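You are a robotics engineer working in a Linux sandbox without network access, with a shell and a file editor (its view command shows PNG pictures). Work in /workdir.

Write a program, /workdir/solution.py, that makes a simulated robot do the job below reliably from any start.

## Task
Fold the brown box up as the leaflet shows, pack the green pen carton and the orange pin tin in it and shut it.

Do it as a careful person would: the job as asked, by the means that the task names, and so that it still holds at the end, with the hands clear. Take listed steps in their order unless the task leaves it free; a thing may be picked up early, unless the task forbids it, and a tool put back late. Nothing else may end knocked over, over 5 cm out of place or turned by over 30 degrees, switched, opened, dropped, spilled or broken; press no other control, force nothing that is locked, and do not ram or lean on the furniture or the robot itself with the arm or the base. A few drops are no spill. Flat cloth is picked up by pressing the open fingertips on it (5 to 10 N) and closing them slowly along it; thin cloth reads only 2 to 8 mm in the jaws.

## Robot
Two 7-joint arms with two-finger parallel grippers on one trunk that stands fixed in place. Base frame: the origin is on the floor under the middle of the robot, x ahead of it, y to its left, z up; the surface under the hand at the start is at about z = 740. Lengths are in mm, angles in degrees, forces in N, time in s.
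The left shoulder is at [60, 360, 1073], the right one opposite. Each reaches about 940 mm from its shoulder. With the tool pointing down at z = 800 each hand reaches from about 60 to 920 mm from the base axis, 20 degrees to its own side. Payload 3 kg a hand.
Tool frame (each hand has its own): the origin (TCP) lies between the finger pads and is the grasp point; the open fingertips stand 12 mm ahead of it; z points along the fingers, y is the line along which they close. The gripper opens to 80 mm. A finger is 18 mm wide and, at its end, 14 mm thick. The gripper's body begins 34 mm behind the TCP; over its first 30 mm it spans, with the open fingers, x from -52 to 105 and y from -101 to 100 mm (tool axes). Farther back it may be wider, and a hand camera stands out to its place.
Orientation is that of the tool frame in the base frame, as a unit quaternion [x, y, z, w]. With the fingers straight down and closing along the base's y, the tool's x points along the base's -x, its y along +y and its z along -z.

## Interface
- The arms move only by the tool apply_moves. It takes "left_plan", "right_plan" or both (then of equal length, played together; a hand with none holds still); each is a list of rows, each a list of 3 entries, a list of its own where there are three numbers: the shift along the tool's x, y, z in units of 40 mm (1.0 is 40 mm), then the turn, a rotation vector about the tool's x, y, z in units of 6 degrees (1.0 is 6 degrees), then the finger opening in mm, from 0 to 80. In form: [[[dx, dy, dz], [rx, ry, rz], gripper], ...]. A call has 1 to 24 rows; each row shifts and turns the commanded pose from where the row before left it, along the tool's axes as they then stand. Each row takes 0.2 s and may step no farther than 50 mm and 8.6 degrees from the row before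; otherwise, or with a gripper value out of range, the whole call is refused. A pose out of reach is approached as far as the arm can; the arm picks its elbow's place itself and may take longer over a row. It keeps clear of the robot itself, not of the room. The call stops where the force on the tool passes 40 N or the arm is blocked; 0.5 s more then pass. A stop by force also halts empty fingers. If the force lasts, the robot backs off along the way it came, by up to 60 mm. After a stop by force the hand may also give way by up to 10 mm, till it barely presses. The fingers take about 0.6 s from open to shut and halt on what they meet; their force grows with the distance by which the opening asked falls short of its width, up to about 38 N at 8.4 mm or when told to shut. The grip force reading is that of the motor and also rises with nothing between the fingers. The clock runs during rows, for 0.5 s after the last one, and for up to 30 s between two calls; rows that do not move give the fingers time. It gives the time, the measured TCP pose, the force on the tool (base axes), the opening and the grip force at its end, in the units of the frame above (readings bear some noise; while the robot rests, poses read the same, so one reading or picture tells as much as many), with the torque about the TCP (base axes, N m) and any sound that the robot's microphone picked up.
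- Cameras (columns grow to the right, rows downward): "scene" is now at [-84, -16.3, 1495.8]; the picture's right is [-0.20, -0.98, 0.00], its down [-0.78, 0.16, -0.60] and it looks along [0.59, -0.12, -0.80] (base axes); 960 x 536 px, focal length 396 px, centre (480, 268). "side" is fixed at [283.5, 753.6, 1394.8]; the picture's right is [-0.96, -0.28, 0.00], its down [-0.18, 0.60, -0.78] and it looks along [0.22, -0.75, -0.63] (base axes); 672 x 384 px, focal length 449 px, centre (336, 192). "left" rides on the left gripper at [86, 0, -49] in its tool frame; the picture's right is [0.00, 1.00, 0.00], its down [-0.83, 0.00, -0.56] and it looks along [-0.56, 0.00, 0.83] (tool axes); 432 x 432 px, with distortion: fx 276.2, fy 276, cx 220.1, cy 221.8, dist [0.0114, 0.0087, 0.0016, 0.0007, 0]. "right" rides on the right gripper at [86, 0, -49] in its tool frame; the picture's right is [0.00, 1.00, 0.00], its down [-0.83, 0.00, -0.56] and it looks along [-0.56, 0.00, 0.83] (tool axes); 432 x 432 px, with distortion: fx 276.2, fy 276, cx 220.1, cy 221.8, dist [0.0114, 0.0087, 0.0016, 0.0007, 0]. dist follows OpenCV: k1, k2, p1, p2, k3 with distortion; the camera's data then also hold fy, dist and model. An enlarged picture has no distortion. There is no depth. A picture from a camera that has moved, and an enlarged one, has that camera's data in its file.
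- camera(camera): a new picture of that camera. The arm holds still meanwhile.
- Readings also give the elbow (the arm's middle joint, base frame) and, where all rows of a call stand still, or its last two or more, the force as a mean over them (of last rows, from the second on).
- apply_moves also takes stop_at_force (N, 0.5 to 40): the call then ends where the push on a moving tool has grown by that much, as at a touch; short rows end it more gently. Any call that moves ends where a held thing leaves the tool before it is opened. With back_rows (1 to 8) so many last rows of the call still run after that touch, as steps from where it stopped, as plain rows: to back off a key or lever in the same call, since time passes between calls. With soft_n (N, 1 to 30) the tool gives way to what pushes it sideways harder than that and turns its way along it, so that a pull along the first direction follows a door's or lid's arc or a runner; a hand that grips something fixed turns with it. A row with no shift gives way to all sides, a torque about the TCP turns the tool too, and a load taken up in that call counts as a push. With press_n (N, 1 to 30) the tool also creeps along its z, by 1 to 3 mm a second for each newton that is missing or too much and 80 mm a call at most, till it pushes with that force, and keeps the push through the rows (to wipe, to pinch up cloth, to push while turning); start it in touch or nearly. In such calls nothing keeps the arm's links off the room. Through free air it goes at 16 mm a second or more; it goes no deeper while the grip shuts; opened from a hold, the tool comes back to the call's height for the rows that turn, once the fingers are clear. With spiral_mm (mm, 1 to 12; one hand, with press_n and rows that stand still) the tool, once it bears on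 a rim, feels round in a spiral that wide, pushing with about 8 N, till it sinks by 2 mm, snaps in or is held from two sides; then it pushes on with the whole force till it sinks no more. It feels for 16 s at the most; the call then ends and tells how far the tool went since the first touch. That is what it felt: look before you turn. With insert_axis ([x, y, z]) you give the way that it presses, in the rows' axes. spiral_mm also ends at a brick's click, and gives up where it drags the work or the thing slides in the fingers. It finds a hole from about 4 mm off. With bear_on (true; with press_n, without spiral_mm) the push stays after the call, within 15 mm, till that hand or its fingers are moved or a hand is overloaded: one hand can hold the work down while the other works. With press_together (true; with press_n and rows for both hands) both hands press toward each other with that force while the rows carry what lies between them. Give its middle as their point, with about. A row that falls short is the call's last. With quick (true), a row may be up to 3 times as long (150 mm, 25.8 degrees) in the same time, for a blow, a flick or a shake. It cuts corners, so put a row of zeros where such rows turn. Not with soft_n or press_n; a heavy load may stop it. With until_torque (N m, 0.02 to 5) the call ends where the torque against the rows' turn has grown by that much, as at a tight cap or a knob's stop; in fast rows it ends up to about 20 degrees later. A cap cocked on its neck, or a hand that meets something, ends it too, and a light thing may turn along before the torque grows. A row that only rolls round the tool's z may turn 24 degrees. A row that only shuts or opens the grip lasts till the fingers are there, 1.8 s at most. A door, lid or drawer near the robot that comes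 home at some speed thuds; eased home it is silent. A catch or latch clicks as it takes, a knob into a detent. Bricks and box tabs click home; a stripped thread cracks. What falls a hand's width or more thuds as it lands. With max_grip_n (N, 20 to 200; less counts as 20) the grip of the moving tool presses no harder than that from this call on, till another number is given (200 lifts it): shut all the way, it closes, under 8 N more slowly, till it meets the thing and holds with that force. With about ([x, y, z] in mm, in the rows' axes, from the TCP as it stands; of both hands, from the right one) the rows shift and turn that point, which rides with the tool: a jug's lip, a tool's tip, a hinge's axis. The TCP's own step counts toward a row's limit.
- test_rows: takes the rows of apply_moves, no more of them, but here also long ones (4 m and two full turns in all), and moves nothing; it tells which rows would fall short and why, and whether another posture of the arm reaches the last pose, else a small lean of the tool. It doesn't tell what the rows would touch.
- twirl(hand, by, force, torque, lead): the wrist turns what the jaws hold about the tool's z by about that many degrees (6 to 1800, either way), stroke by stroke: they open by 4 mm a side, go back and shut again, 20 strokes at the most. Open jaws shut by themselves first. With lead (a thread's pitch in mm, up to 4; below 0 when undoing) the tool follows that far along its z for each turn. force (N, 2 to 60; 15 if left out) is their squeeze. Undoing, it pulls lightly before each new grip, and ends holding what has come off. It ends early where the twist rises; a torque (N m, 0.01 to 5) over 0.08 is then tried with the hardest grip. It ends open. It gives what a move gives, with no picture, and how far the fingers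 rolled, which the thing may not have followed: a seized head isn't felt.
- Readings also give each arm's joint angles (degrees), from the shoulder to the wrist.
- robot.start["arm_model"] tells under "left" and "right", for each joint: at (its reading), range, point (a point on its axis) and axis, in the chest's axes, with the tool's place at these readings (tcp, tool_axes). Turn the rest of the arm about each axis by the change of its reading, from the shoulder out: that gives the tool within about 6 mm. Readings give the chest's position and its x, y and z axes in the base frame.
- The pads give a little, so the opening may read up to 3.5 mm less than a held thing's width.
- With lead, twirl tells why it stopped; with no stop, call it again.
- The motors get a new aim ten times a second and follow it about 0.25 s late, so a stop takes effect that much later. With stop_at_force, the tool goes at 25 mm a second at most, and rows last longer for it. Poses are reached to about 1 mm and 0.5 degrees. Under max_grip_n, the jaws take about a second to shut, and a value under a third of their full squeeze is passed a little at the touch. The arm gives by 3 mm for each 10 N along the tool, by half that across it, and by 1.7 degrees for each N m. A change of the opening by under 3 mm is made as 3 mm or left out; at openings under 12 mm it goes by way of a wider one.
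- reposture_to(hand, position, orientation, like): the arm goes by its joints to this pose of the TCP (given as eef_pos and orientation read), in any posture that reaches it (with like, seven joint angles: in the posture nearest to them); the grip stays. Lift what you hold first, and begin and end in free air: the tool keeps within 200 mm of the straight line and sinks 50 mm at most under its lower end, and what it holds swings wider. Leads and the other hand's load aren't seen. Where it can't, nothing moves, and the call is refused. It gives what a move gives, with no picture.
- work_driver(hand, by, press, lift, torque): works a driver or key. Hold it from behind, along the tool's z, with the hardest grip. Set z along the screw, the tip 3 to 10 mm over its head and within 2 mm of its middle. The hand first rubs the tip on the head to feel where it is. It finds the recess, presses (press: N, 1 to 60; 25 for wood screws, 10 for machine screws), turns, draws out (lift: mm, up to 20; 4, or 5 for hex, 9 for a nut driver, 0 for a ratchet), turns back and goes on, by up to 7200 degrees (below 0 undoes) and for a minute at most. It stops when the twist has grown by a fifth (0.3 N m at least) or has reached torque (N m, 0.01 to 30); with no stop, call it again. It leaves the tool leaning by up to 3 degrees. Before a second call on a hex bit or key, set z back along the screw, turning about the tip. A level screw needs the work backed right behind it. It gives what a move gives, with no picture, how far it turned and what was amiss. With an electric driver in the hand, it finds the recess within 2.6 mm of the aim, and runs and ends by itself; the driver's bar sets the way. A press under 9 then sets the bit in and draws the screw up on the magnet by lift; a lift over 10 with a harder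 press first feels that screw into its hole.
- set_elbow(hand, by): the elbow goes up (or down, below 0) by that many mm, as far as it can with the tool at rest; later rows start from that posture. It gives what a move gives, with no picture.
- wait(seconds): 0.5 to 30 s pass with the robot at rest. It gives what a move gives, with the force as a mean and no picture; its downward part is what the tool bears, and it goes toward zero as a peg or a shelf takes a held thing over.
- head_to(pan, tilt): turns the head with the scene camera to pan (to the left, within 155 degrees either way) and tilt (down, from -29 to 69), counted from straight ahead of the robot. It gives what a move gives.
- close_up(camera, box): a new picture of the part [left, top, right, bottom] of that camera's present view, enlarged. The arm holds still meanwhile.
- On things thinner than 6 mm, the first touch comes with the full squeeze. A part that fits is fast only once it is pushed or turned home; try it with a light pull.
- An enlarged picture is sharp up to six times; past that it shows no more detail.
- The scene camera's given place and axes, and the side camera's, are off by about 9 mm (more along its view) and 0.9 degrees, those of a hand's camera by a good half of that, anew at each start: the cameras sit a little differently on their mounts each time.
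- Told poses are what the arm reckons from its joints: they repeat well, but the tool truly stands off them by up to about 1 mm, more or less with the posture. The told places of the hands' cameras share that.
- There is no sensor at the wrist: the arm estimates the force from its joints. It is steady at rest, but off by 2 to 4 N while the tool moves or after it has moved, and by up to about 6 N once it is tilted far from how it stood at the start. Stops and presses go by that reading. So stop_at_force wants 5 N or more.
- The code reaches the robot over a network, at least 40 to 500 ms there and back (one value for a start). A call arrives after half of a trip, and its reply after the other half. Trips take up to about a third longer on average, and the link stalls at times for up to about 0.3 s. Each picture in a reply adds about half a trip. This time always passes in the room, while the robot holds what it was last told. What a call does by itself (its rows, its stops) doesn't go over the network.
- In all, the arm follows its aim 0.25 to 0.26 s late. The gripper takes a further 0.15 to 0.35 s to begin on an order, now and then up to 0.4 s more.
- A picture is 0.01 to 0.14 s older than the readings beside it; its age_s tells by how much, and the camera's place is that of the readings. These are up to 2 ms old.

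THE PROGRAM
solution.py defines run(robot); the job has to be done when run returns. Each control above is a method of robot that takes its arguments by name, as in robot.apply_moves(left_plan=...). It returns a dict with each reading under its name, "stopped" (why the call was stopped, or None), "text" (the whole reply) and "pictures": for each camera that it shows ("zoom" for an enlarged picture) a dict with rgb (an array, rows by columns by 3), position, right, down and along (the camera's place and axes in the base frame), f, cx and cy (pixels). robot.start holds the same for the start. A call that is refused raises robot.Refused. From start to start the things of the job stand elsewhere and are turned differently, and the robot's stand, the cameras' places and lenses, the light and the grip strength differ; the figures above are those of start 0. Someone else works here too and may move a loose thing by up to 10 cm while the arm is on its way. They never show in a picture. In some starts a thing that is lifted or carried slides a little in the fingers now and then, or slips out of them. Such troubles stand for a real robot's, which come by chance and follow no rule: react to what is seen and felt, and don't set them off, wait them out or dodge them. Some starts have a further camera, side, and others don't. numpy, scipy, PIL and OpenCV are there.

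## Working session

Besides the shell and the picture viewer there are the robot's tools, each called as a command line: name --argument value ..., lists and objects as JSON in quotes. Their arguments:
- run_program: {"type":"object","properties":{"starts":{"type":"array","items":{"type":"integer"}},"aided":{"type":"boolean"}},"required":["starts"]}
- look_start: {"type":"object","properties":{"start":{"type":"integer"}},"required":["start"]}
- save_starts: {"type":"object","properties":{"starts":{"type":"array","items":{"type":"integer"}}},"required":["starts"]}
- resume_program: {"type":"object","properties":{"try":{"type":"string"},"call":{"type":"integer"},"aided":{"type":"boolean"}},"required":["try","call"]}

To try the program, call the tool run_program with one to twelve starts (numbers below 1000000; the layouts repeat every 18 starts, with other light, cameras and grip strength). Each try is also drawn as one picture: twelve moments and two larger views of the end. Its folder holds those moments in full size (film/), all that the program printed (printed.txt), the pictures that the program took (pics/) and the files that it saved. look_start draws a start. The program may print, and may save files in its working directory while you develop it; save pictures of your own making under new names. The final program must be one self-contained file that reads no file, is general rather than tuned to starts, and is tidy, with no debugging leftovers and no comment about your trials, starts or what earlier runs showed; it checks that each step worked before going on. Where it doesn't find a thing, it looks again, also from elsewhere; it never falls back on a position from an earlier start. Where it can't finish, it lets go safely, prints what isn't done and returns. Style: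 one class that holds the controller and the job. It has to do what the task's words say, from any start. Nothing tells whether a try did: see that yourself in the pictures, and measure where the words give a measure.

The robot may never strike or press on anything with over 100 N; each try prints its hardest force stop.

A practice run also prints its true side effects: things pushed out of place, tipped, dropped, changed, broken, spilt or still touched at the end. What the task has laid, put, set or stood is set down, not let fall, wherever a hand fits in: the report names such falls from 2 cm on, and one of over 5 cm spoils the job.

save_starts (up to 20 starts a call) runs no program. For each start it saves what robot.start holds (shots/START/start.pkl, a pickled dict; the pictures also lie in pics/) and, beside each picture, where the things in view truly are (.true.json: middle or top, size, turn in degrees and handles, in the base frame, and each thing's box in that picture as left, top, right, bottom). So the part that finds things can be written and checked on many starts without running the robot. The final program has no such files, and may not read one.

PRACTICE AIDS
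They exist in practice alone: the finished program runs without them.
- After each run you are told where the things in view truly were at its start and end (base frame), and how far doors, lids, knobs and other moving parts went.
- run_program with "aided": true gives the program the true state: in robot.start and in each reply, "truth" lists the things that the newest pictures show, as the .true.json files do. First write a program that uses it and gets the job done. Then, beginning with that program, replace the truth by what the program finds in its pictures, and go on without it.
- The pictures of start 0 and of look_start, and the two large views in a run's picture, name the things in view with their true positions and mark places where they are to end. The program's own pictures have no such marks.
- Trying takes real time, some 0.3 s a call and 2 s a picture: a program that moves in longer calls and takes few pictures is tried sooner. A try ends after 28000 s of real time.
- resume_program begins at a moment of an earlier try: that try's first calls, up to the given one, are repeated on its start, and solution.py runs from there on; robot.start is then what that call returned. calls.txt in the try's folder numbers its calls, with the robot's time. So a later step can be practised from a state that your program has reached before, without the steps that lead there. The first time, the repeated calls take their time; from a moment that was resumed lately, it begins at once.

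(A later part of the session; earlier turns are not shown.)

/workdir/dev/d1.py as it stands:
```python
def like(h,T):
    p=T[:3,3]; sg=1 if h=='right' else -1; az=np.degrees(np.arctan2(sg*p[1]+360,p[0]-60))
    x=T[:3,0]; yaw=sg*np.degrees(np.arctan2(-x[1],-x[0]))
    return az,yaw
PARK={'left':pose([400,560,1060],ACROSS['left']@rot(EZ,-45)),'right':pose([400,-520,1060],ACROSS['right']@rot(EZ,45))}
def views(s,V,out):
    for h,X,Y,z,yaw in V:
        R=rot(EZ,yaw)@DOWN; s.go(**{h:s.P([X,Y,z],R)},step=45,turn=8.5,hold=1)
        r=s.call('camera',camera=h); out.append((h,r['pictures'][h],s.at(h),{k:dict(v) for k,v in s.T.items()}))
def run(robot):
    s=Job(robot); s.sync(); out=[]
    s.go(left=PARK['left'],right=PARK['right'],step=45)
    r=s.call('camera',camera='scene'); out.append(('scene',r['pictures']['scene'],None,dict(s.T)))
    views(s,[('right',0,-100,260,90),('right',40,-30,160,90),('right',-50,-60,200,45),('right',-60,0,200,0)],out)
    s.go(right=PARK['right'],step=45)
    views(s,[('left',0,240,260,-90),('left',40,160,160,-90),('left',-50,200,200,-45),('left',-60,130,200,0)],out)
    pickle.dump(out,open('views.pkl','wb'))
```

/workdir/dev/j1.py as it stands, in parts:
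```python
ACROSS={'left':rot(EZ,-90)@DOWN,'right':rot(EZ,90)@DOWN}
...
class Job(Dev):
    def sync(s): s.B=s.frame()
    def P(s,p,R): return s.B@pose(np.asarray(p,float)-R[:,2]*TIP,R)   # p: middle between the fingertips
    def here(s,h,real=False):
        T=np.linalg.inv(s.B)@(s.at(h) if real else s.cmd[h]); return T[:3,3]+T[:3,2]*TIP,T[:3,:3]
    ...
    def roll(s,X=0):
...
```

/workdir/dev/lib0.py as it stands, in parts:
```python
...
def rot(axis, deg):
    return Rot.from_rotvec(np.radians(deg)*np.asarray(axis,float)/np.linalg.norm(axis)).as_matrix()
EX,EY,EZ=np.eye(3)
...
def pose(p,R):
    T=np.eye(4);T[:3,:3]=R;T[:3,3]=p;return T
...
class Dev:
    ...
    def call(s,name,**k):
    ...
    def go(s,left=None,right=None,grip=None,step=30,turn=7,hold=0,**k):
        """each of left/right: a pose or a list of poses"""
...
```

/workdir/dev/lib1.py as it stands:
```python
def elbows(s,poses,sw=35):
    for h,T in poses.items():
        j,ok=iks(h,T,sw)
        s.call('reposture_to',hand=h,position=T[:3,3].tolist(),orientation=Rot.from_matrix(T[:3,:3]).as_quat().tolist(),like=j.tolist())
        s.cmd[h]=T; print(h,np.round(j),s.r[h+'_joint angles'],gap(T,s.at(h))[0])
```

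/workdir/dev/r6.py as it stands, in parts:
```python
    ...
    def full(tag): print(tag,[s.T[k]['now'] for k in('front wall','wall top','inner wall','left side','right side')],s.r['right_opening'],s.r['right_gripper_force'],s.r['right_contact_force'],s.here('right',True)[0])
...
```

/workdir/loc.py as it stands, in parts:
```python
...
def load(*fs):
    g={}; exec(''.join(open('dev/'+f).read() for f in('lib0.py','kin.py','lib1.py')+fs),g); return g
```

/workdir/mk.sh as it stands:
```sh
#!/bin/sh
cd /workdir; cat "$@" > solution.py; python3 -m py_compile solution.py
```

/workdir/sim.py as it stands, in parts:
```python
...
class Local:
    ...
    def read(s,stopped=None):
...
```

View /workdir/m0.png

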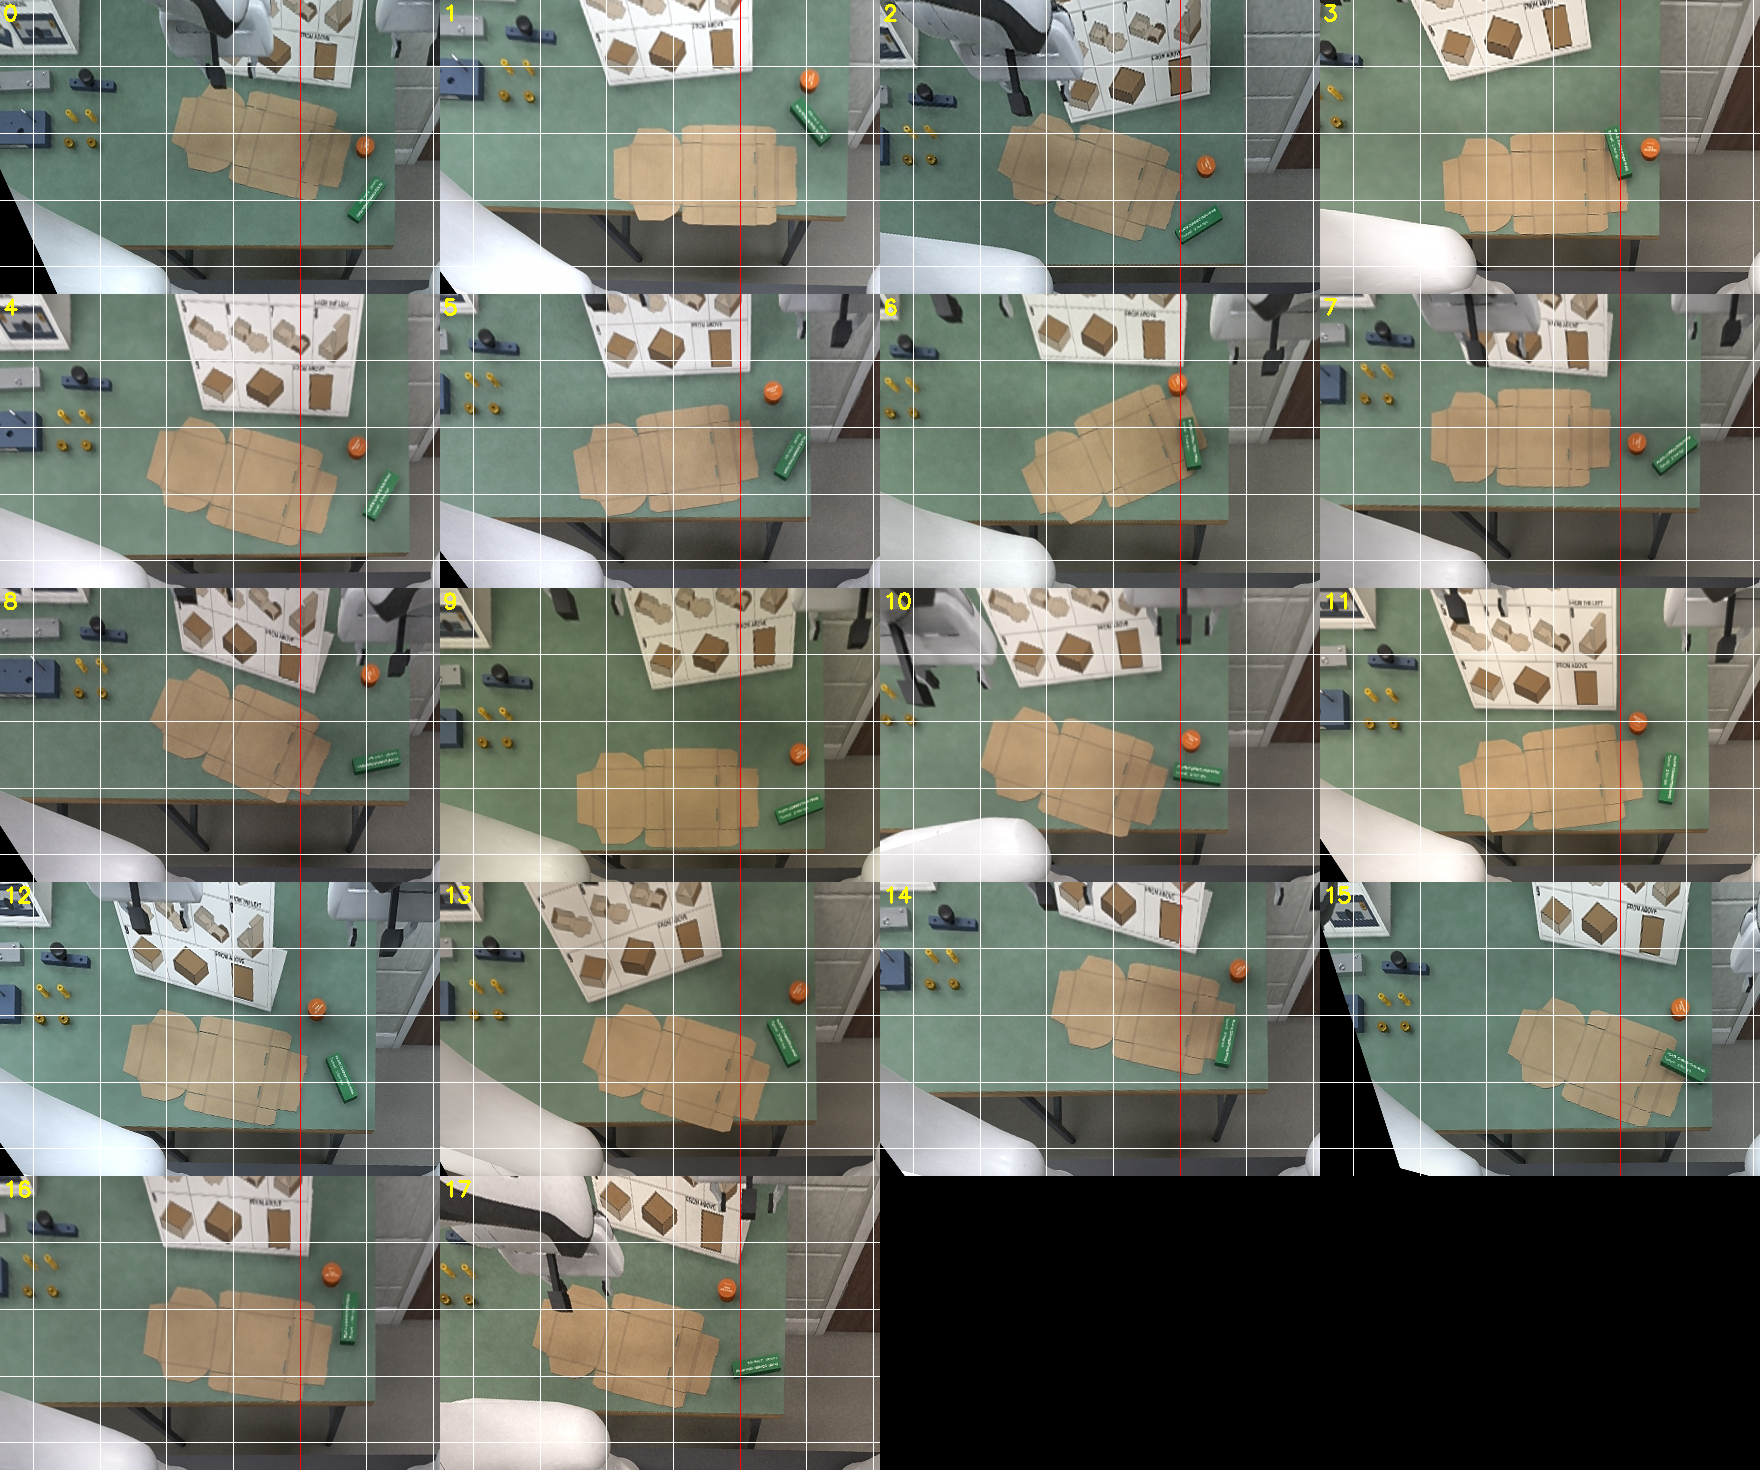

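```bash
cd /workdir; cat > v1.py <<'E'
import numpy as np, cv2, pickle, time
from scipy.spatial.transform import Rotation as Rot
from scipy.ndimage import map_coordinates
exec(open('dev/lib0.py').read().split('class Dev')[0])
def rect(x0,x1,y0,y1): return [(x0,y0),(x1,y0),(x1,y1),(x0,y1)]
PAN={'floor':(None,None,None,rect(-91.5,91.5,-81.5,81.5)),
 'front wall':('floor',(0,-81.5),(-1,0),rect(-93,93,-136.6,-81.5)),
 'wall top':('front wall',(0,-136.6),(-1,0),rect(-89,89,-143.4,-136.6)),
 'inner wall':('wall top',(0,-143.4),(-1,0),rect(-87,87,-196.3,-143.4)),
 'back wall':('floor',(0,81.5),(1,0),rect(-91.5,91.5,81.5,136.6)),
 'lid':('back wall',(0,136.6),(1,0),rect(-87,87,136.6,289.7)),
 'lid flap':('lid',(0,289.7),(1,0),[(-82,289.7),(82,289.7),(70.5,335.5),(-70.5,335.5)])}
for n,g in(('left',-1),('right',1)):
    PAN[n+' side']=('floor',(g*91.5,0),(0,-g),rect(g*91.5,g*146.7,-78.3,78.3))
    for m,k in(('front',-1),('back',1)):
        PAN[f'{n} {m} ear']=(n+' side',(g*120,k*78.3),(k,0),[(g*x,k*y) for x,y in[(94.5,78.3),(145,78.3),(145,117),(135,137),(94.5,137)]])
    PAN[n+' lid wing']=('lid',(g*87,200),(0,-g),[(g*x,y) for x,y in[(87,142),(100,145),(112,152),(123,164),(130,178),(134.5,193),(134.5,263),(87,281)]])
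def truth_pose(tr):
    # least squares over pivots of flat parts
    b=tr['brown box']; pts=[((0,0),b['centre'][:2])]
    for n,p in {'back wall':(0,81.5),'front wall':(0,-81.5),'left side':(-91.5,0),'right side':(91.5,0),'lid':(0,136.6),'lid flap':(0,289.7),'wall top':(0,-136.6),'inner wall':(0,-143.4)}.items():
        if n in tr and tr[n]['pivot'][2]<743 and abs(tr.get('back wall',{'now':0})['now'] if 'lid' in n else 0)<2 and not(n=='inner wall' and tr['front wall']['now']>2): pts.append((p,tr[n]['pivot'][:2]))
    A=np.array([p for p,_ in pts],float);B=np.array([p for _,p in pts],float);a=A-A.mean(0);c=B-B.mean(0)
    t=np.arctan2((a[:,0]*c[:,1]-a[:,1]*c[:,0]).sum(),(a*c).sum());R=rot(EZ,np.degrees(t))[:2,:2]
    return np.r_[B.mean(0)-R@A.mean(0),np.degrees(t)]
def frames(place,ang):
    F={'floor':pose([place[0],place[1],741.5],rot(EZ,place[2]))}
    for n,(par,pv,ax,_) in PAN.items():
        if par:
            R=rot([*ax,0],ang.get(n,0)); p=np.array([*pv,0.]); F[n]=F[par]@pose(p-R@p,R)
    return F
class View:
    def __init__(s,cam,p):
        s.cam=cam; s.K=np.array([[p['f'],0,p['cx']],[0,p.get('fy',p['f']),p['cy']],[0,0,1]])
        s.rgb=cv2.undistort(p['rgb'],s.K,np.asarray(p['dist'],float)) if 'dist' in p else p['rgb']
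        s.T=pose(p['position'],np.array([p['right'],p['down'],p['along']]).T)
    def frame(s,m): return s.T@pose(m[:3],Rot.from_rotvec(m[3:],degrees=True).as_matrix())
    def project(s,P,m):
        T=s.frame(m); q=(P-T[:3,3])@T[:3,:3]@s.K.T; return q[...,:2]/np.maximum(q[...,2:],20)
def rectify(v,m,place,z=743,S=.5,xr=(-170,170),yr=(-220,350)):
    X,Y=np.meshgrid(np.arange(*xr,S),np.arange(yr[1],yr[0],-S)); B=pose([place[0],place[1],z],rot(EZ,place[2]))
    uv=v.project(np.stack([X,Y,0*X],-1)@B[:3,:3].T+B[:3,3],m).astype('f4'); return cv2.remap(v.rgb,uv[...,0],uv[...,1],cv2.INTER_CUBIC)
def samples(step=6):
    out={}
    for n,(_,_,_,poly) in PAN.items():
        V=np.array([[*p,0.] for p in poly]); c=V.mean(0); S=[]
        for a,b in zip(V,np.roll(V,-1,0)):
            L=np.linalg.norm(b-a); t=(b-a)/L; o=np.cross(t,EZ); o*=np.sign(o@(a-c)); k=max(1,int(L/step))
            S+=[(a+t*L*(i+.5)/k,t,o) for i in range(k)]
        out[n]=np.array(S)
    return out
SAM=samples()
def prism(n,F): return np.array([[*p,z] for p in PAN[n][3] for z in(-1.5,1.5)])@F[n][:3,:3].T+F[n][:3,3]
def silhouette(v,m,F):
    M=np.zeros(v.rgb.shape[:2],np.uint8)
    for n in PAN: cv2.fillConvexPoly(M,cv2.convexHull((np.clip(v.project(prism(n,F),m),-3000,3000)*16).astype(np.int32)),1,shift=4)
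    return M
def contour(v,m,F):
    M=silhouette(v,m,F); H,W=M.shape; res=[]
    for i,n in enumerate(PAN):
        R,p=F[n][:3,:3],F[n][:3,3]; S=SAM[n]; P=S[:,0]@R.T+p; uv=v.project(P,m)
        t=v.project(P+S[:,1]@R.T,m)-uv; nn=np.c_[t[:,1],-t[:,0]]; nn/=np.linalg.norm(nn,axis=1)[:,None]+1e-9
        nn*=np.sign(((v.project(P+S[:,2]@R.T,m)-uv)*nn).sum(1))[:,None]
        z=1.5*np.sign(((v.project(P+R[:,2],m)-uv)*nn).sum(1)); L=S[:,0]+z[:,None]*EZ; uv=v.project(L@R.T+p,m)
        ok=np.all((uv>5)&(uv<[W-6,H-6]),1)
        for d in(2.5,5): q=np.clip(np.round(uv+d*nn).astype(int),0,[W-1,H-1]); ok&=M[q[:,1],q[:,0]]==0
        res.append(np.c_[np.full(ok.sum(),i),L[ok],uv[ok],nn[ok]])
    return np.vstack(res),M
def measure(v,C,reach):
    if not hasattr(v,'a'):
        f=cv2.GaussianBlur(v.rgb.astype('f4'),(0,0),.7)+4; v.a=np.log(f[...,0]/f[...,1]); v.f=f
    d=np.arange(-reach-3,reach+3.1,.5); q=C[:,None,4:6]+d[:,None]*C[:,None,6:8]
    a=map_coordinates(v.a,[q[...,1],q[...,0]],order=1,mode='nearest')
    ins,out=a[:,:-12],a[:,12:]; good=(ins>.1)&(ins<.5)&(ins-out>.15)&(out>-.6)
    step=(a[:,4:-8]-a[:,8:-4])*good*(1-.3*(d[6:-6]/reach)**2); k=step.argmax(1); i=np.arange(len(C)); ok=step[i,k]>.06
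    w=a[i[:,None],k[:,None]+np.arange(13)]; lo,hi=w[:,-2:].mean(1),w[:,:2].mean(1)
    off=d[k]+.5*(np.clip((w-lo[:,None])/np.maximum(hi-lo,.05)[:,None],0,1).sum(1)-.5)
    return ok,off,lo
def world(C,F):
    T=np.array(list(F.values()))[C[:,0].astype(int)]; return np.einsum('nij,nj->ni',T[:,:3,:3],C[:,1:4])+T[:,:3,3]
def fit(views,place,ang,mount,free_cams=(),free_ang=(),reaches=(30,20,12,8,5,4,4),grow=None,prior={}):
    place=np.array(place,float); ang=dict(ang); mount={k:v.copy() for k,v in mount.items()}
    def unpack(x):
        a={**ang,**dict(zip(free_ang,x[3:]))}; o=3+len(free_ang); m={**mount,**{c:x[o+7*i:o+7*i+7] for i,c in enumerate(free_cams)}}; return x[:3],a,m
    x=np.concatenate([place,[ang.get(n,0) for n in free_ang]]+[mount[c] for c in free_cams]); x0=x.copy(); x0[3+len(free_ang):]=0
    sig=np.concatenate([[200,200,60],[10]*len(free_ang)]+[np.array([3,3,4,.35,.35,.35,.5])*(2 if c=='scene' else 1) for c in free_cams])
    for reach in reaches:
        p,a,m=unpack(x); F=frames(p,a); obs=[]
        for v in views:
            C,_=contour(v,m[v.cam][:6],F); ok,off,lo=measure(v,C,reach); obs.append((v,C[ok],off[ok],len(C)))
        def res(x):
            p,a,m=unpack(x); F=frames(p,a)
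            return np.concatenate([((v.project(world(C,F),m[v.cam][:6])-C[:,4:6])*C[:,6:8]).sum(1)+m[v.cam][6]-off for v,C,off,_ in obs])
        r=res(x); J=np.array([(res(x+.02*e)-r)/.02 for e in np.eye(len(x))]).T; dx=np.zeros(len(x))
        for _ in range(8):
            w=1/(1+((r+J@dx)/(reach/6))**2)**2/2**2
            dx=np.linalg.solve(J.T*w@J+np.diag(sig**-2.),-J.T*w@r-(x-x0)/sig**2)
        x=x+dx
    r=res(x); return (*unpack(x),r,obs)
if __name__=='__main__':
  np.set_printoptions(precision=2)
  for st in(2,6,9):
    D=pickle.load(open(f'runs/048_start{st}/views.pkl','rb')); V=[View(c,p) for c,p,_,_ in D]; tp=truth_pose(D[0][3])
    z={c:np.zeros(7) for c in('scene','left','right')}
    t=time.time(); p,a,m,r,obs=fit(V,tp+[5,-5,1],{},z,free_cams=('scene','left','right')); print(st,tp,'err',p-tp,'rms',np.sqrt(np.mean(np.minimum(r**2,4))),len(r),'%.1fs'%(time.time()-t))
    for c in m: print('  ',c,m[c])
    for v in V:
        q,_,_,r,o=fit([v],p+[3,3,1],{},m,reaches=(12,6,4,4)); print('   ',v.cam,q-tp,'%.2f'%np.median(abs(r)),len(r),o[0][3])
    for c,i in(('right',[1,2,3,4]),('right',[1,4]),('right',[1,2,4]),('left',[5,6,7,8]),('left',[5,8])):
        q,_,mm,r,o=fit([V[k] for k in i],p+[3,3,1],{},z,free_cams=(c,)); print('   only',c,i,q-tp,mm[c])
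    if st==2: pickle.dump((p,m),open('/tmp/cal2.pkl','wb'))
E
python v1.py
```

```text
2 [462.98 214.88 -18.34] err [-0.21  1.2   0.26] rms 0.8355991122256609 1802 0.4s
   scene [-4.18 -1.78  5.71  0.48 -0.18  0.09  0.48]
   left [ 1.05 -1.85 -0.4   0.37  0.16  0.   -0.19]
   right [ 1.35 -4.56 -1.25 -0.15  0.13 -0.    0.14]
    scene [-0.27  1.02  0.35] 0.15 224 246
    right [-0.76 -0.15  0.19] 0.18 245 247
    right [-0.32  0.56  0.19] 0.21 154 167
    right [-0.23  1.24  0.29] 0.23 206 225
    right [1.65 1.46 0.22] 0.22 186 190
    left [-0.06  1.17  0.33] 0.18 236 252
    left [-0.64  0.41  0.25] 0.17 165 192
    left [-0.36  1.36  0.17] 0.34 209 239
    left [0.19 2.29 0.27] 0.21 175 185
   only right [1, 2, 3, 4] [ 1.68 -0.51  0.06] [-0.63 -3.46 -0.38 -0.03  0.04  0.15 -0.04]
   only right [1, 4] [ 1.31 -0.74  0.13] [-0.06 -3.43 -0.93  0.    0.02  0.04  0.03]
   only right [1, 2, 4] [ 1.31 -0.68  0.09] [-0.01 -3.54 -1.03 -0.02  0.02  0.08  0.06]
   only left [5, 6, 7, 8] [-0.83  1.62  0.08] [ 0.78 -2.12 -0.88  0.35  0.14  0.18 -0.08]
   only left [5, 8] [-0.46  1.7   0.22] [ 0.47 -1.96 -1.36  0.36  0.18  0.09  0.05]
6 [535.   147.3   23.37] err [0.2  1.74 0.09] rms 0.7438480248040387 1631 0.5s
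   scene [-2.07 -0.17  4.05 -0.17 -0.53  0.21  0.43]
   left [-1.46  0.97 -5.24 -0.13  0.25 -0.45 -0.08]
   right [ 0.25 -1.29  8.35 -0.39  0.37  0.37  0.16]
    scene [0.18 1.73 0.11] 0.16 217 250
    right [0.35 1.77 0.07] 0.22 218 248
    right [0.03 2.02 0.08] 0.23 150 166
    right [0.22 1.5  0.18] 0.19 185 215
    right [0.01 2.43 0.06] 0.23 157 184
    left [-0.    1.72  0.08] 0.11 207 252
    left [0.39 1.48 0.11] 0.10 138 191
    left [0.14 1.74 0.05] 0.17 182 239
    left [0.04 2.04 0.07] 0.24 178 189
   only right [1, 2, 3, 4] [0.38 1.93 0.23] [-0.18 -1.08  8.4  -0.39  0.42  0.26  0.17]
   only right [1, 4] [0.57 2.28 0.21] [ 0.35 -0.2   8.06 -0.32  0.32  0.19  0.3 ]
   only right [1, 2, 4] [0.48 2.24 0.25] [-0.06 -0.74  8.27 -0.37  0.39  0.18  0.23]
   only left [5, 6, 7, 8] [-0.52  1.55 -0.17] [-1.36  0.95 -5.54 -0.13  0.17 -0.22 -0.02]
   only left [5, 8] [-1.5   1.6  -0.46] [-0.26  1.04 -5.67 -0.07 -0.01  0.   -0.04]
9 [371.84 118.32   0.08] err [-0.08  0.1   0.03] rms 0.7532774908671395 1866 0.4s
   scene [ 4.13  1.23  6.7   0.26  1.37  0.22 -0.  ]
   left [ 1.64  8.34  0.33  0.18  0.06 -0.2   0.08]
   right [  0.27   2.2  -13.13   0.12   0.54  -0.11  -0.4 ]
    scene [0.07 0.21 0.12] 0.18 245 246
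    right [ 0.09  0.09 -0.05] 0.24 247 248
    right [-0.99  0.21 -0.13] 0.22 145 171
    right [-0.01  0.96  0.03] 0.20 213 232
    right [-0.1   1.53  0.05] 0.19 194 195
    left [0.13 0.15 0.08] 0.35 255 255
    left [ 0.01 -0.06  0.11] 0.27 170 188
    left [-0.2  -0.08 -0.03] 0.18 211 228
    left [-0.24  0.16 -0.02] 0.18 185 185
   only right [1, 2, 3, 4] [ 0.94  1.28 -0.29] [  1.02   2.72 -12.37   0.08   0.32   0.15  -0.46]
   only right [1, 4] [ 1.05  1.43 -0.4 ] [  0.62   2.25 -11.59   0.03   0.32   0.2   -0.57]
   only right [1, 2, 4] [ 0.84  1.09 -0.24] [  0.03   2.49 -12.29   0.06   0.42   0.12  -0.46]
   only left [5, 6, 7, 8] [-0.34  0.02 -0.05] [ 1.68  8.26  0.31  0.16  0.03 -0.13  0.1 ]
   only left [5, 8] [-0.6  -0.08 -0.1 ] [ 1.47  5.91  0.35 -0.21  0.01 -0.03  0.08]
```

```bash
cd /workdir; sed -i 's/np.array(\[3,3,4,.35,.35,.35,.5\])/np.array([5,5,8,.5,.5,.5,.5])/' v1.py; cat > t_v2.py <<'E'
from v1 import *
np.set_printoptions(precision=2)
R={}; ims=[]
for st in(2,6,9):
    D=pickle.load(open(f'runs/048_start{st}/views.pkl','rb')); V=[View(c,p) for c,p,_,_ in D]; tp=truth_pose(D[0][3])
    z={c:np.zeros(7) for c in('scene','left','right')}
    p,a,m,r,obs=fit(V[1:],tp+[5,-5,1],{},z,free_cams=('left','right')); print(p-tp,m['left'],m['right']); i=0
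    for v,C,off,_ in obs:
        T=v.frame(m[v.cam][:6]); d=(world(C,frames(p,{}))-T[:3,3])@T[:3,2]
        for c,x,dd in zip(C,r[i:i+len(C)],d): R.setdefault((int(c[0]),round(c[1]),round(c[2])),[]).append(-x*dd/276)
        i+=len(C)
    if st==9:
        for k in(1,5): ims.append(rectify(V[k],m[V[k].cam][:6],p))
for im in ims:
    for n in PAN: cv2.polylines(im,[(np.array([((x+170)/.5,(350-y)/.5) for x,y in PAN[n][3]])*8).astype(np.int32)],True,(255,0,0),1,cv2.LINE_AA,3)
im=np.full_like(ims[0],255)
for (i,x,y),v in R.items():
    if len(v)>3: cv2.putText(im,'%.0f'%(10*np.median(v)),(int((x+168)/.5)-6+(14 if (x//6)%2 and 0 else 0),int((350-y)/.5)+(6 if (x//6)%2 else -2)*(1 if abs(x)<90 else 0)),0,.35,(255,0,0) if np.median(v)>0 else (0,0,255))
cv2.imwrite('m0.png',np.hstack(ims+[im])[...,::-1])
E
python t_v2.py
```

```text
[0.46 1.11 0.38] [ 1.18 -1.27 -0.11  0.44  0.22 -0.12 -0.29] [ 0.14 -6.39 -1.34 -0.33  0.2  -0.17  0.09]
[0.19 1.81 0.13] [-1.78  1.01 -5.47 -0.12  0.29 -0.48 -0.04] [-0.15 -1.59  8.66 -0.43  0.43  0.35  0.05]
[0.09 0.1  0.09] [ 1.66  8.93  0.35  0.27  0.07 -0.28  0.05] [ -0.67   3.68 -14.55   0.25   0.65  -0.15   0.01]
```

View /workdir/m0.png

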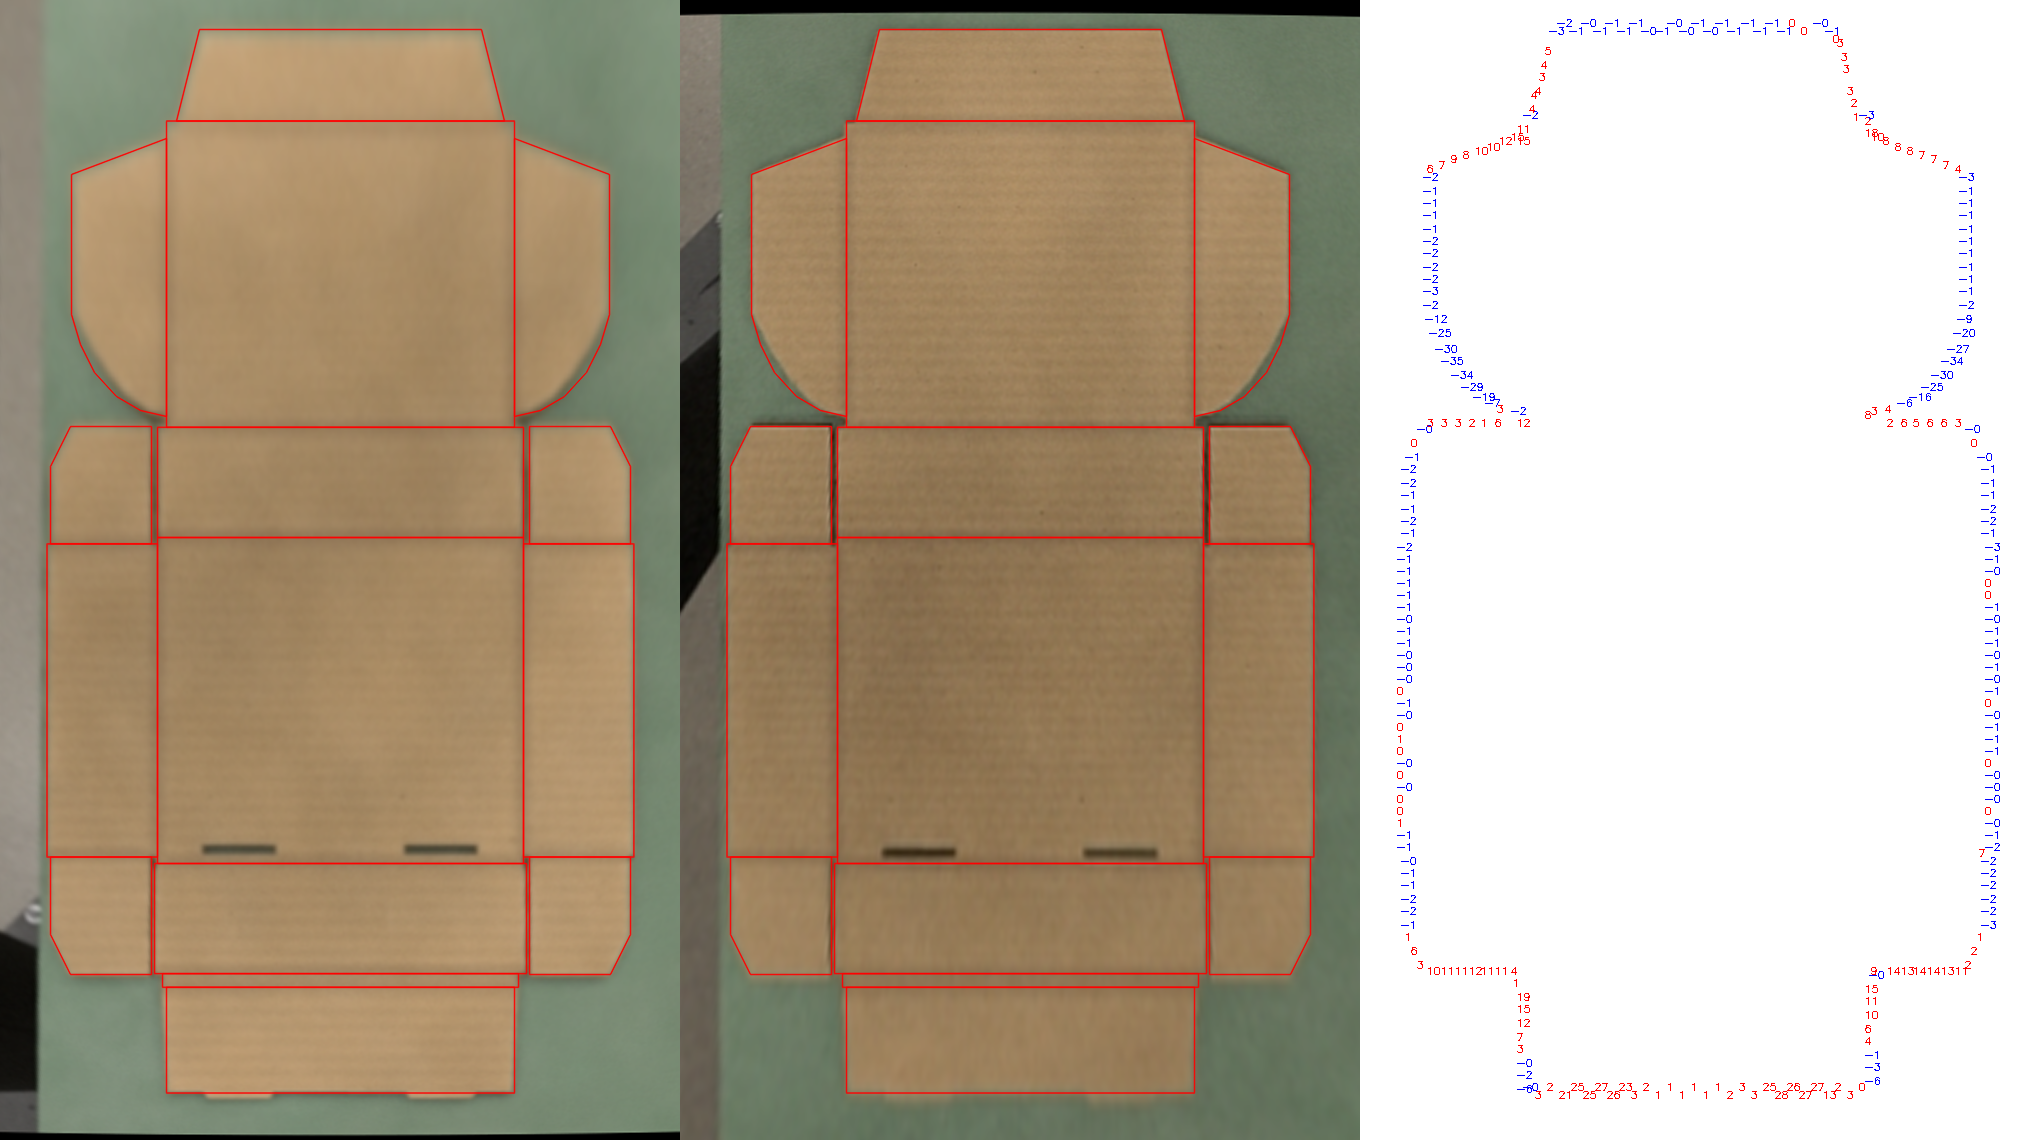

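```bash
cd /workdir; cat > dev/d2.py <<'E'
def run(robot):
    s=Job(robot); s.sync(); out=[]
    r=s.call('camera',camera='scene'); s.sync()
    q,R=s.here('right'); s.go(right=s.P([q[0],q[1],130],R))
    views(s,[('right',0,-90,150,90),('right',0,-90,230,90),('right',0,-150,200,90),('right',0,-40,200,90),('right',60,-100,200,0)],out)
    s.go(right=s.P([0,-200,200],ACROSS['right']),step=45)
    q,R=s.here('left'); s.go(left=s.P([q[0],q[1],150],R))
    views(s,[('left',0,110,150,-90),('left',0,110,230,-90),('left',0,240,200,-90)],out)
    pickle.dump(out,open('views.pkl','wb'))
E
./mk.sh dev/lib0.py dev/kin.py dev/lib1.py dev/j1.py dev/d1.py dev/d2.py
```

```text
(no output)
```

resume_program --try "033_start9" --call 70 --aided true

```text
start 9: the program ran to its end; ended at 180 s after 20 calls; force stops 0; side effects: none; picture: runs/049_start9/film.png
truly, at the start (base frame, mm): brown box middle [372.0, 118.0, 741.0], turned 0.0 degrees; green pen carton middle [333.0, -199.0, 749.0], turned -70.0 degrees; brown box inside top [372.0, 120.0, 743.0], turned 0.0 degrees; orange pin tin middle [494.0, -201.0, 749.0], turned 127.0 degrees; brown box right back ear middle [491.0, 226.0, 741.0], turned to 0.0 degrees (shut 90.0, open 0.0); brown box right lid wing middle [480.0, 335.0, 741.0], turned to 0.0 degrees (shut 90.0, open 0.0); brown box right side middle [491.0, 119.0, 741.0], turned to 0.0 degrees (shut 90.0, open 0.0); brown box back wall middle [372.0, 228.0, 741.0], turned to -0.0 degrees (shut 90.0, open 0.0); brown box lid middle [371.0, 332.0, 741.0], turned to 0.0 degrees (shut 90.0, open 0.0); brown box inner wall middle [372.0, -52.0, 741.0], turned to -0.0 degrees (shut 90.0, open 0.0); brown box right front ear middle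 [491.0, 11.0, 741.0], turned to -0.0 degrees (shut 90.0, open 0.0); brown box wall top middle [372.0, -22.0, 741.0], turned to -0.0 degrees (shut 90.0, open 0.0); brown box front wall middle [372.0, 9.0, 741.0], turned to -0.0 degrees (shut 90.0, open 0.0); brown box lid flap middle [371.0, 431.0, 741.0], turned to 0.0 degrees (shut 90.0, open 0.0); box leaflet middle [820.0, 38.0, 873.0], turned -81.0 degrees; brown box left back ear middle [253.0, 226.0, 741.0], turned to 0.0 degrees (shut 90.0, open 0.0)
truly, at the end (base frame, mm): brown box middle [374.0, 116.0, 742.0], turned 0.0 degrees; green pen carton middle [333.0, -199.0, 749.0], turned -70.0 degrees; brown box inside top [374.0, 117.0, 743.0], turned 0.0 degrees; orange pin tin middle [494.0, -201.0, 749.0], turned 127.0 degrees; brown box lid middle [374.0, 329.0, 741.0], turned to 0.0 degrees (shut 90.0, open 0.0); brown box inner wall middle [375.0, -55.0, 742.0], turned to -0.0 degrees (shut 90.0, open 0.0); brown box lid flap middle [373.0, 428.0, 742.0], turned to 0.0 degrees (shut 90.0, open 0.0); brown box wall top middle [375.0, -24.0, 742.0], turned to -0.0 degrees (shut 90.0, open 0.0); brown box right front ear middle [441.0, 36.0, 773.0], turned to 86.3 degrees (shut 90.0, open 0.0); brown box left front ear middle [310.0, 37.0, 772.0], turned to 89.7 degrees (shut 90.0, open 0.0); brown box front wall middle [375.0, 6.0, 742.0], turned to 0.0 degrees (shut 90.0, open 0.0); brown box right lid wing middle [482.0, 333.0, 742.0], turned to 0.1 degrees (shut 90.0, open 0.0); brown box left lid wing middle [265.0, 332.0, 742.0], turned to 0.2 degrees (shut 90.0, open 0.0); brown box right back ear middle [470.0, 224.0, 769.0], turned to -0.6 degrees (shut 90.0, open 0.0); brown box back wall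 middle [374.0, 225.0, 742.0], turned to -0.0 degrees (shut 90.0, open 0.0); brown box left back ear middle [276.0, 223.0, 768.0], turned to -7.6 degrees (shut 90.0, open 0.0)
truly, parts that move: brown box right back ear turns from 90 (shut) to 0 (open) degrees: 0 at the start, -11.6 to 0.1 on the way, -0.6 at the end; brown box right lid wing turns from 90 (shut) to 0 (open) degrees: 0 at the start, 0 to 0.1 on the way, 0.1 at the end; brown box right side turns from 90 (shut) to 0 (open) degrees: 0 at the start, 0 to 140.3 on the way, 82 at the end; brown box back wall turns from 90 (shut) to 0 (open) degrees: -0 at the start, -0 to 0.1 on the way, -0 at the end; brown box lid turns from 90 (shut) to 0 (open) degrees: 0 at the start, 0 to 0 on the way, 0 at the end; brown box inner wall turns from 90 (shut) to 0 (open) degrees: -0 at the start, -0 to -0 on the way, -0 at the end; brown box right front ear turns from 90 (shut) to 0 (open) degrees: -0 at the start, -11.6 to 154.8 on the way, 86.3 at the end; brown box wall top turns from 90 (shut) to 0 (open) degrees: -0 at the start, -0 to -0 on the way, -0 at the end
```

resume_program --try "044_start9" --call 166 --aided true

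```text
start 9: the program ran to its end; ended at 363 s after 20 calls; force stops 0; side effects: none; picture: runs/050_start9/film.png
truly, at the start (base frame, mm): brown box middle [372.0, 118.0, 741.0], turned 0.0 degrees; green pen carton middle [333.0, -199.0, 749.0], turned -70.0 degrees; brown box inside top [372.0, 120.0, 743.0], turned 0.0 degrees; orange pin tin middle [494.0, -201.0, 749.0], turned 127.0 degrees; brown box right back ear middle [491.0, 226.0, 741.0], turned to 0.0 degrees (shut 90.0, open 0.0); brown box right lid wing middle [480.0, 335.0, 741.0], turned to 0.0 degrees (shut 90.0, open 0.0); brown box right side middle [491.0, 119.0, 741.0], turned to 0.0 degrees (shut 90.0, open 0.0); brown box back wall middle [372.0, 228.0, 741.0], turned to -0.0 degrees (shut 90.0, open 0.0); brown box lid middle [371.0, 332.0, 741.0], turned to 0.0 degrees (shut 90.0, open 0.0); brown box inner wall middle [372.0, -52.0, 741.0], turned to -0.0 degrees (shut 90.0, open 0.0); brown box right front ear middle [491.0, 11.0, 741.0], turned to -0.0 degrees (shut 90.0, open 0.0); brown box wall top middle [372.0, -22.0, 741.0], turned to -0.0 degrees (shut 90.0, open 0.0); brown box front wall middle [372.0, 9.0, 741.0], turned to -0.0 degrees (shut 90.0, open 0.0); brown box lid flap middle [371.0, 431.0, 741.0], turned to 0.0 degrees (shut 90.0, open 0.0); box leaflet middle [820.0, 38.0, 873.0], turned -81.0 degrees; brown box left back ear middle [253.0, 226.0, 741.0], turned to 0.0 degrees (shut 90.0, open 0.0)
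truly, at the end (base frame, mm): brown box middle [459.0, 1.0, 742.0], turned 0.0 degrees; green pen carton middle [333.0, -199.0, 749.0], turned -70.0 degrees; brown box inside top [459.0, 2.0, 743.0], turned 0.0 degrees; orange pin tin middle [494.0, -201.0, 749.0], turned 127.0 degrees; brown box wall top middle [460.0, -78.0, 797.0], turned to 85.4 degrees (shut 90.0, open 0.0); brown box lid middle [458.0, 214.0, 741.0], turned to 0.0 degrees (shut 90.0, open 0.0); brown box front wall middle [460.0, -81.0, 769.0], turned to 89.5 degrees (shut 90.0, open 0.0); brown box inner wall middle [460.0, -74.0, 770.0], turned to 93.8 degrees (shut 90.0, open 0.0); brown box lid flap middle [457.0, 313.0, 742.0], turned to 0.0 degrees (shut 90.0, open 0.0); brown box left front ear middle [397.0, -78.0, 769.0], turned to 89.6 degrees (shut 90.0, open 0.0); brown box right front ear middle [521.0, -77.0, 768.0], turned to 89.6 degrees (shut 90.0, open 0.0); brown box right lid wing middle [566.0, 218.0, 742.0], turned to 0.2 degrees (shut 90.0, open 0.0); brown box left lid wing middle [350.0, 217.0, 742.0], turned to 0.2 degrees (shut 90.0, open 0.0); brown box back wall middle [459.0, 110.0, 742.0], turned to -0.0 degrees (shut 90.0, open 0.0); brown box right back ear middle [520.0, 77.0, 768.0], turned to 94.6 degrees (shut 90.0, open 0.0); brown box left back ear middle [396.0, 76.0, 769.0], turned to 94.7 degrees (shut 90.0, open 0.0)
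truly, parts that move: brown box right back ear turns from 90 (shut) to 0 (open) degrees: 0 at the start, 0 to 94.6 on the way, 94.6 at the end; brown box right lid wing turns from 90 (shut) to 0 (open) degrees: 0 at the start, 0 to 0.2 on the way, 0.2 at the end; brown box right side turns from 90 (shut) to 0 (open) degrees: 0 at the start, 0 to 91.4 on the way, 91.4 at the end; brown box back wall turns from 90 (shut) to 0 (open) degrees: -0 at the start, -0 to -0 on the way, -0 at the end; brown box lid turns from 90 (shut) to 0 (open) degrees: 0 at the start, 0 to 0 on the way, 0 at the end; brown box inner wall turns from 90 (shut) to 0 (open) degrees: -0 at the start, -0 to 93.8 on the way, 93.8 at the end; brown box right front ear turns from 90 (shut) to 0 (open) degrees: -0 at the start, -0 to 90.1 on the way, 89.6 at the end; brown box wall top turns from 90 (shut) to 0 (open) degrees: -0 at the start, -0 to 85.4 on the way, 85.4 at the end
```

```bash
cd /workdir; cat > t_m.py <<'E'
import pickle,numpy as np,cv2,sys
rows=[]
for st in('049_start9','050_start9'):
    V=pickle.load(open(f'runs/{st}/views.pkl','rb'))
    for k in(0,4): rows.append(np.hstack([p['rgb'] for c,p,T,tr in V[k:k+4]]))
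cv2.imwrite('m0.png',np.vstack(rows)[...,::-1])
E
python t_m.py
```

```text
(no output)
```

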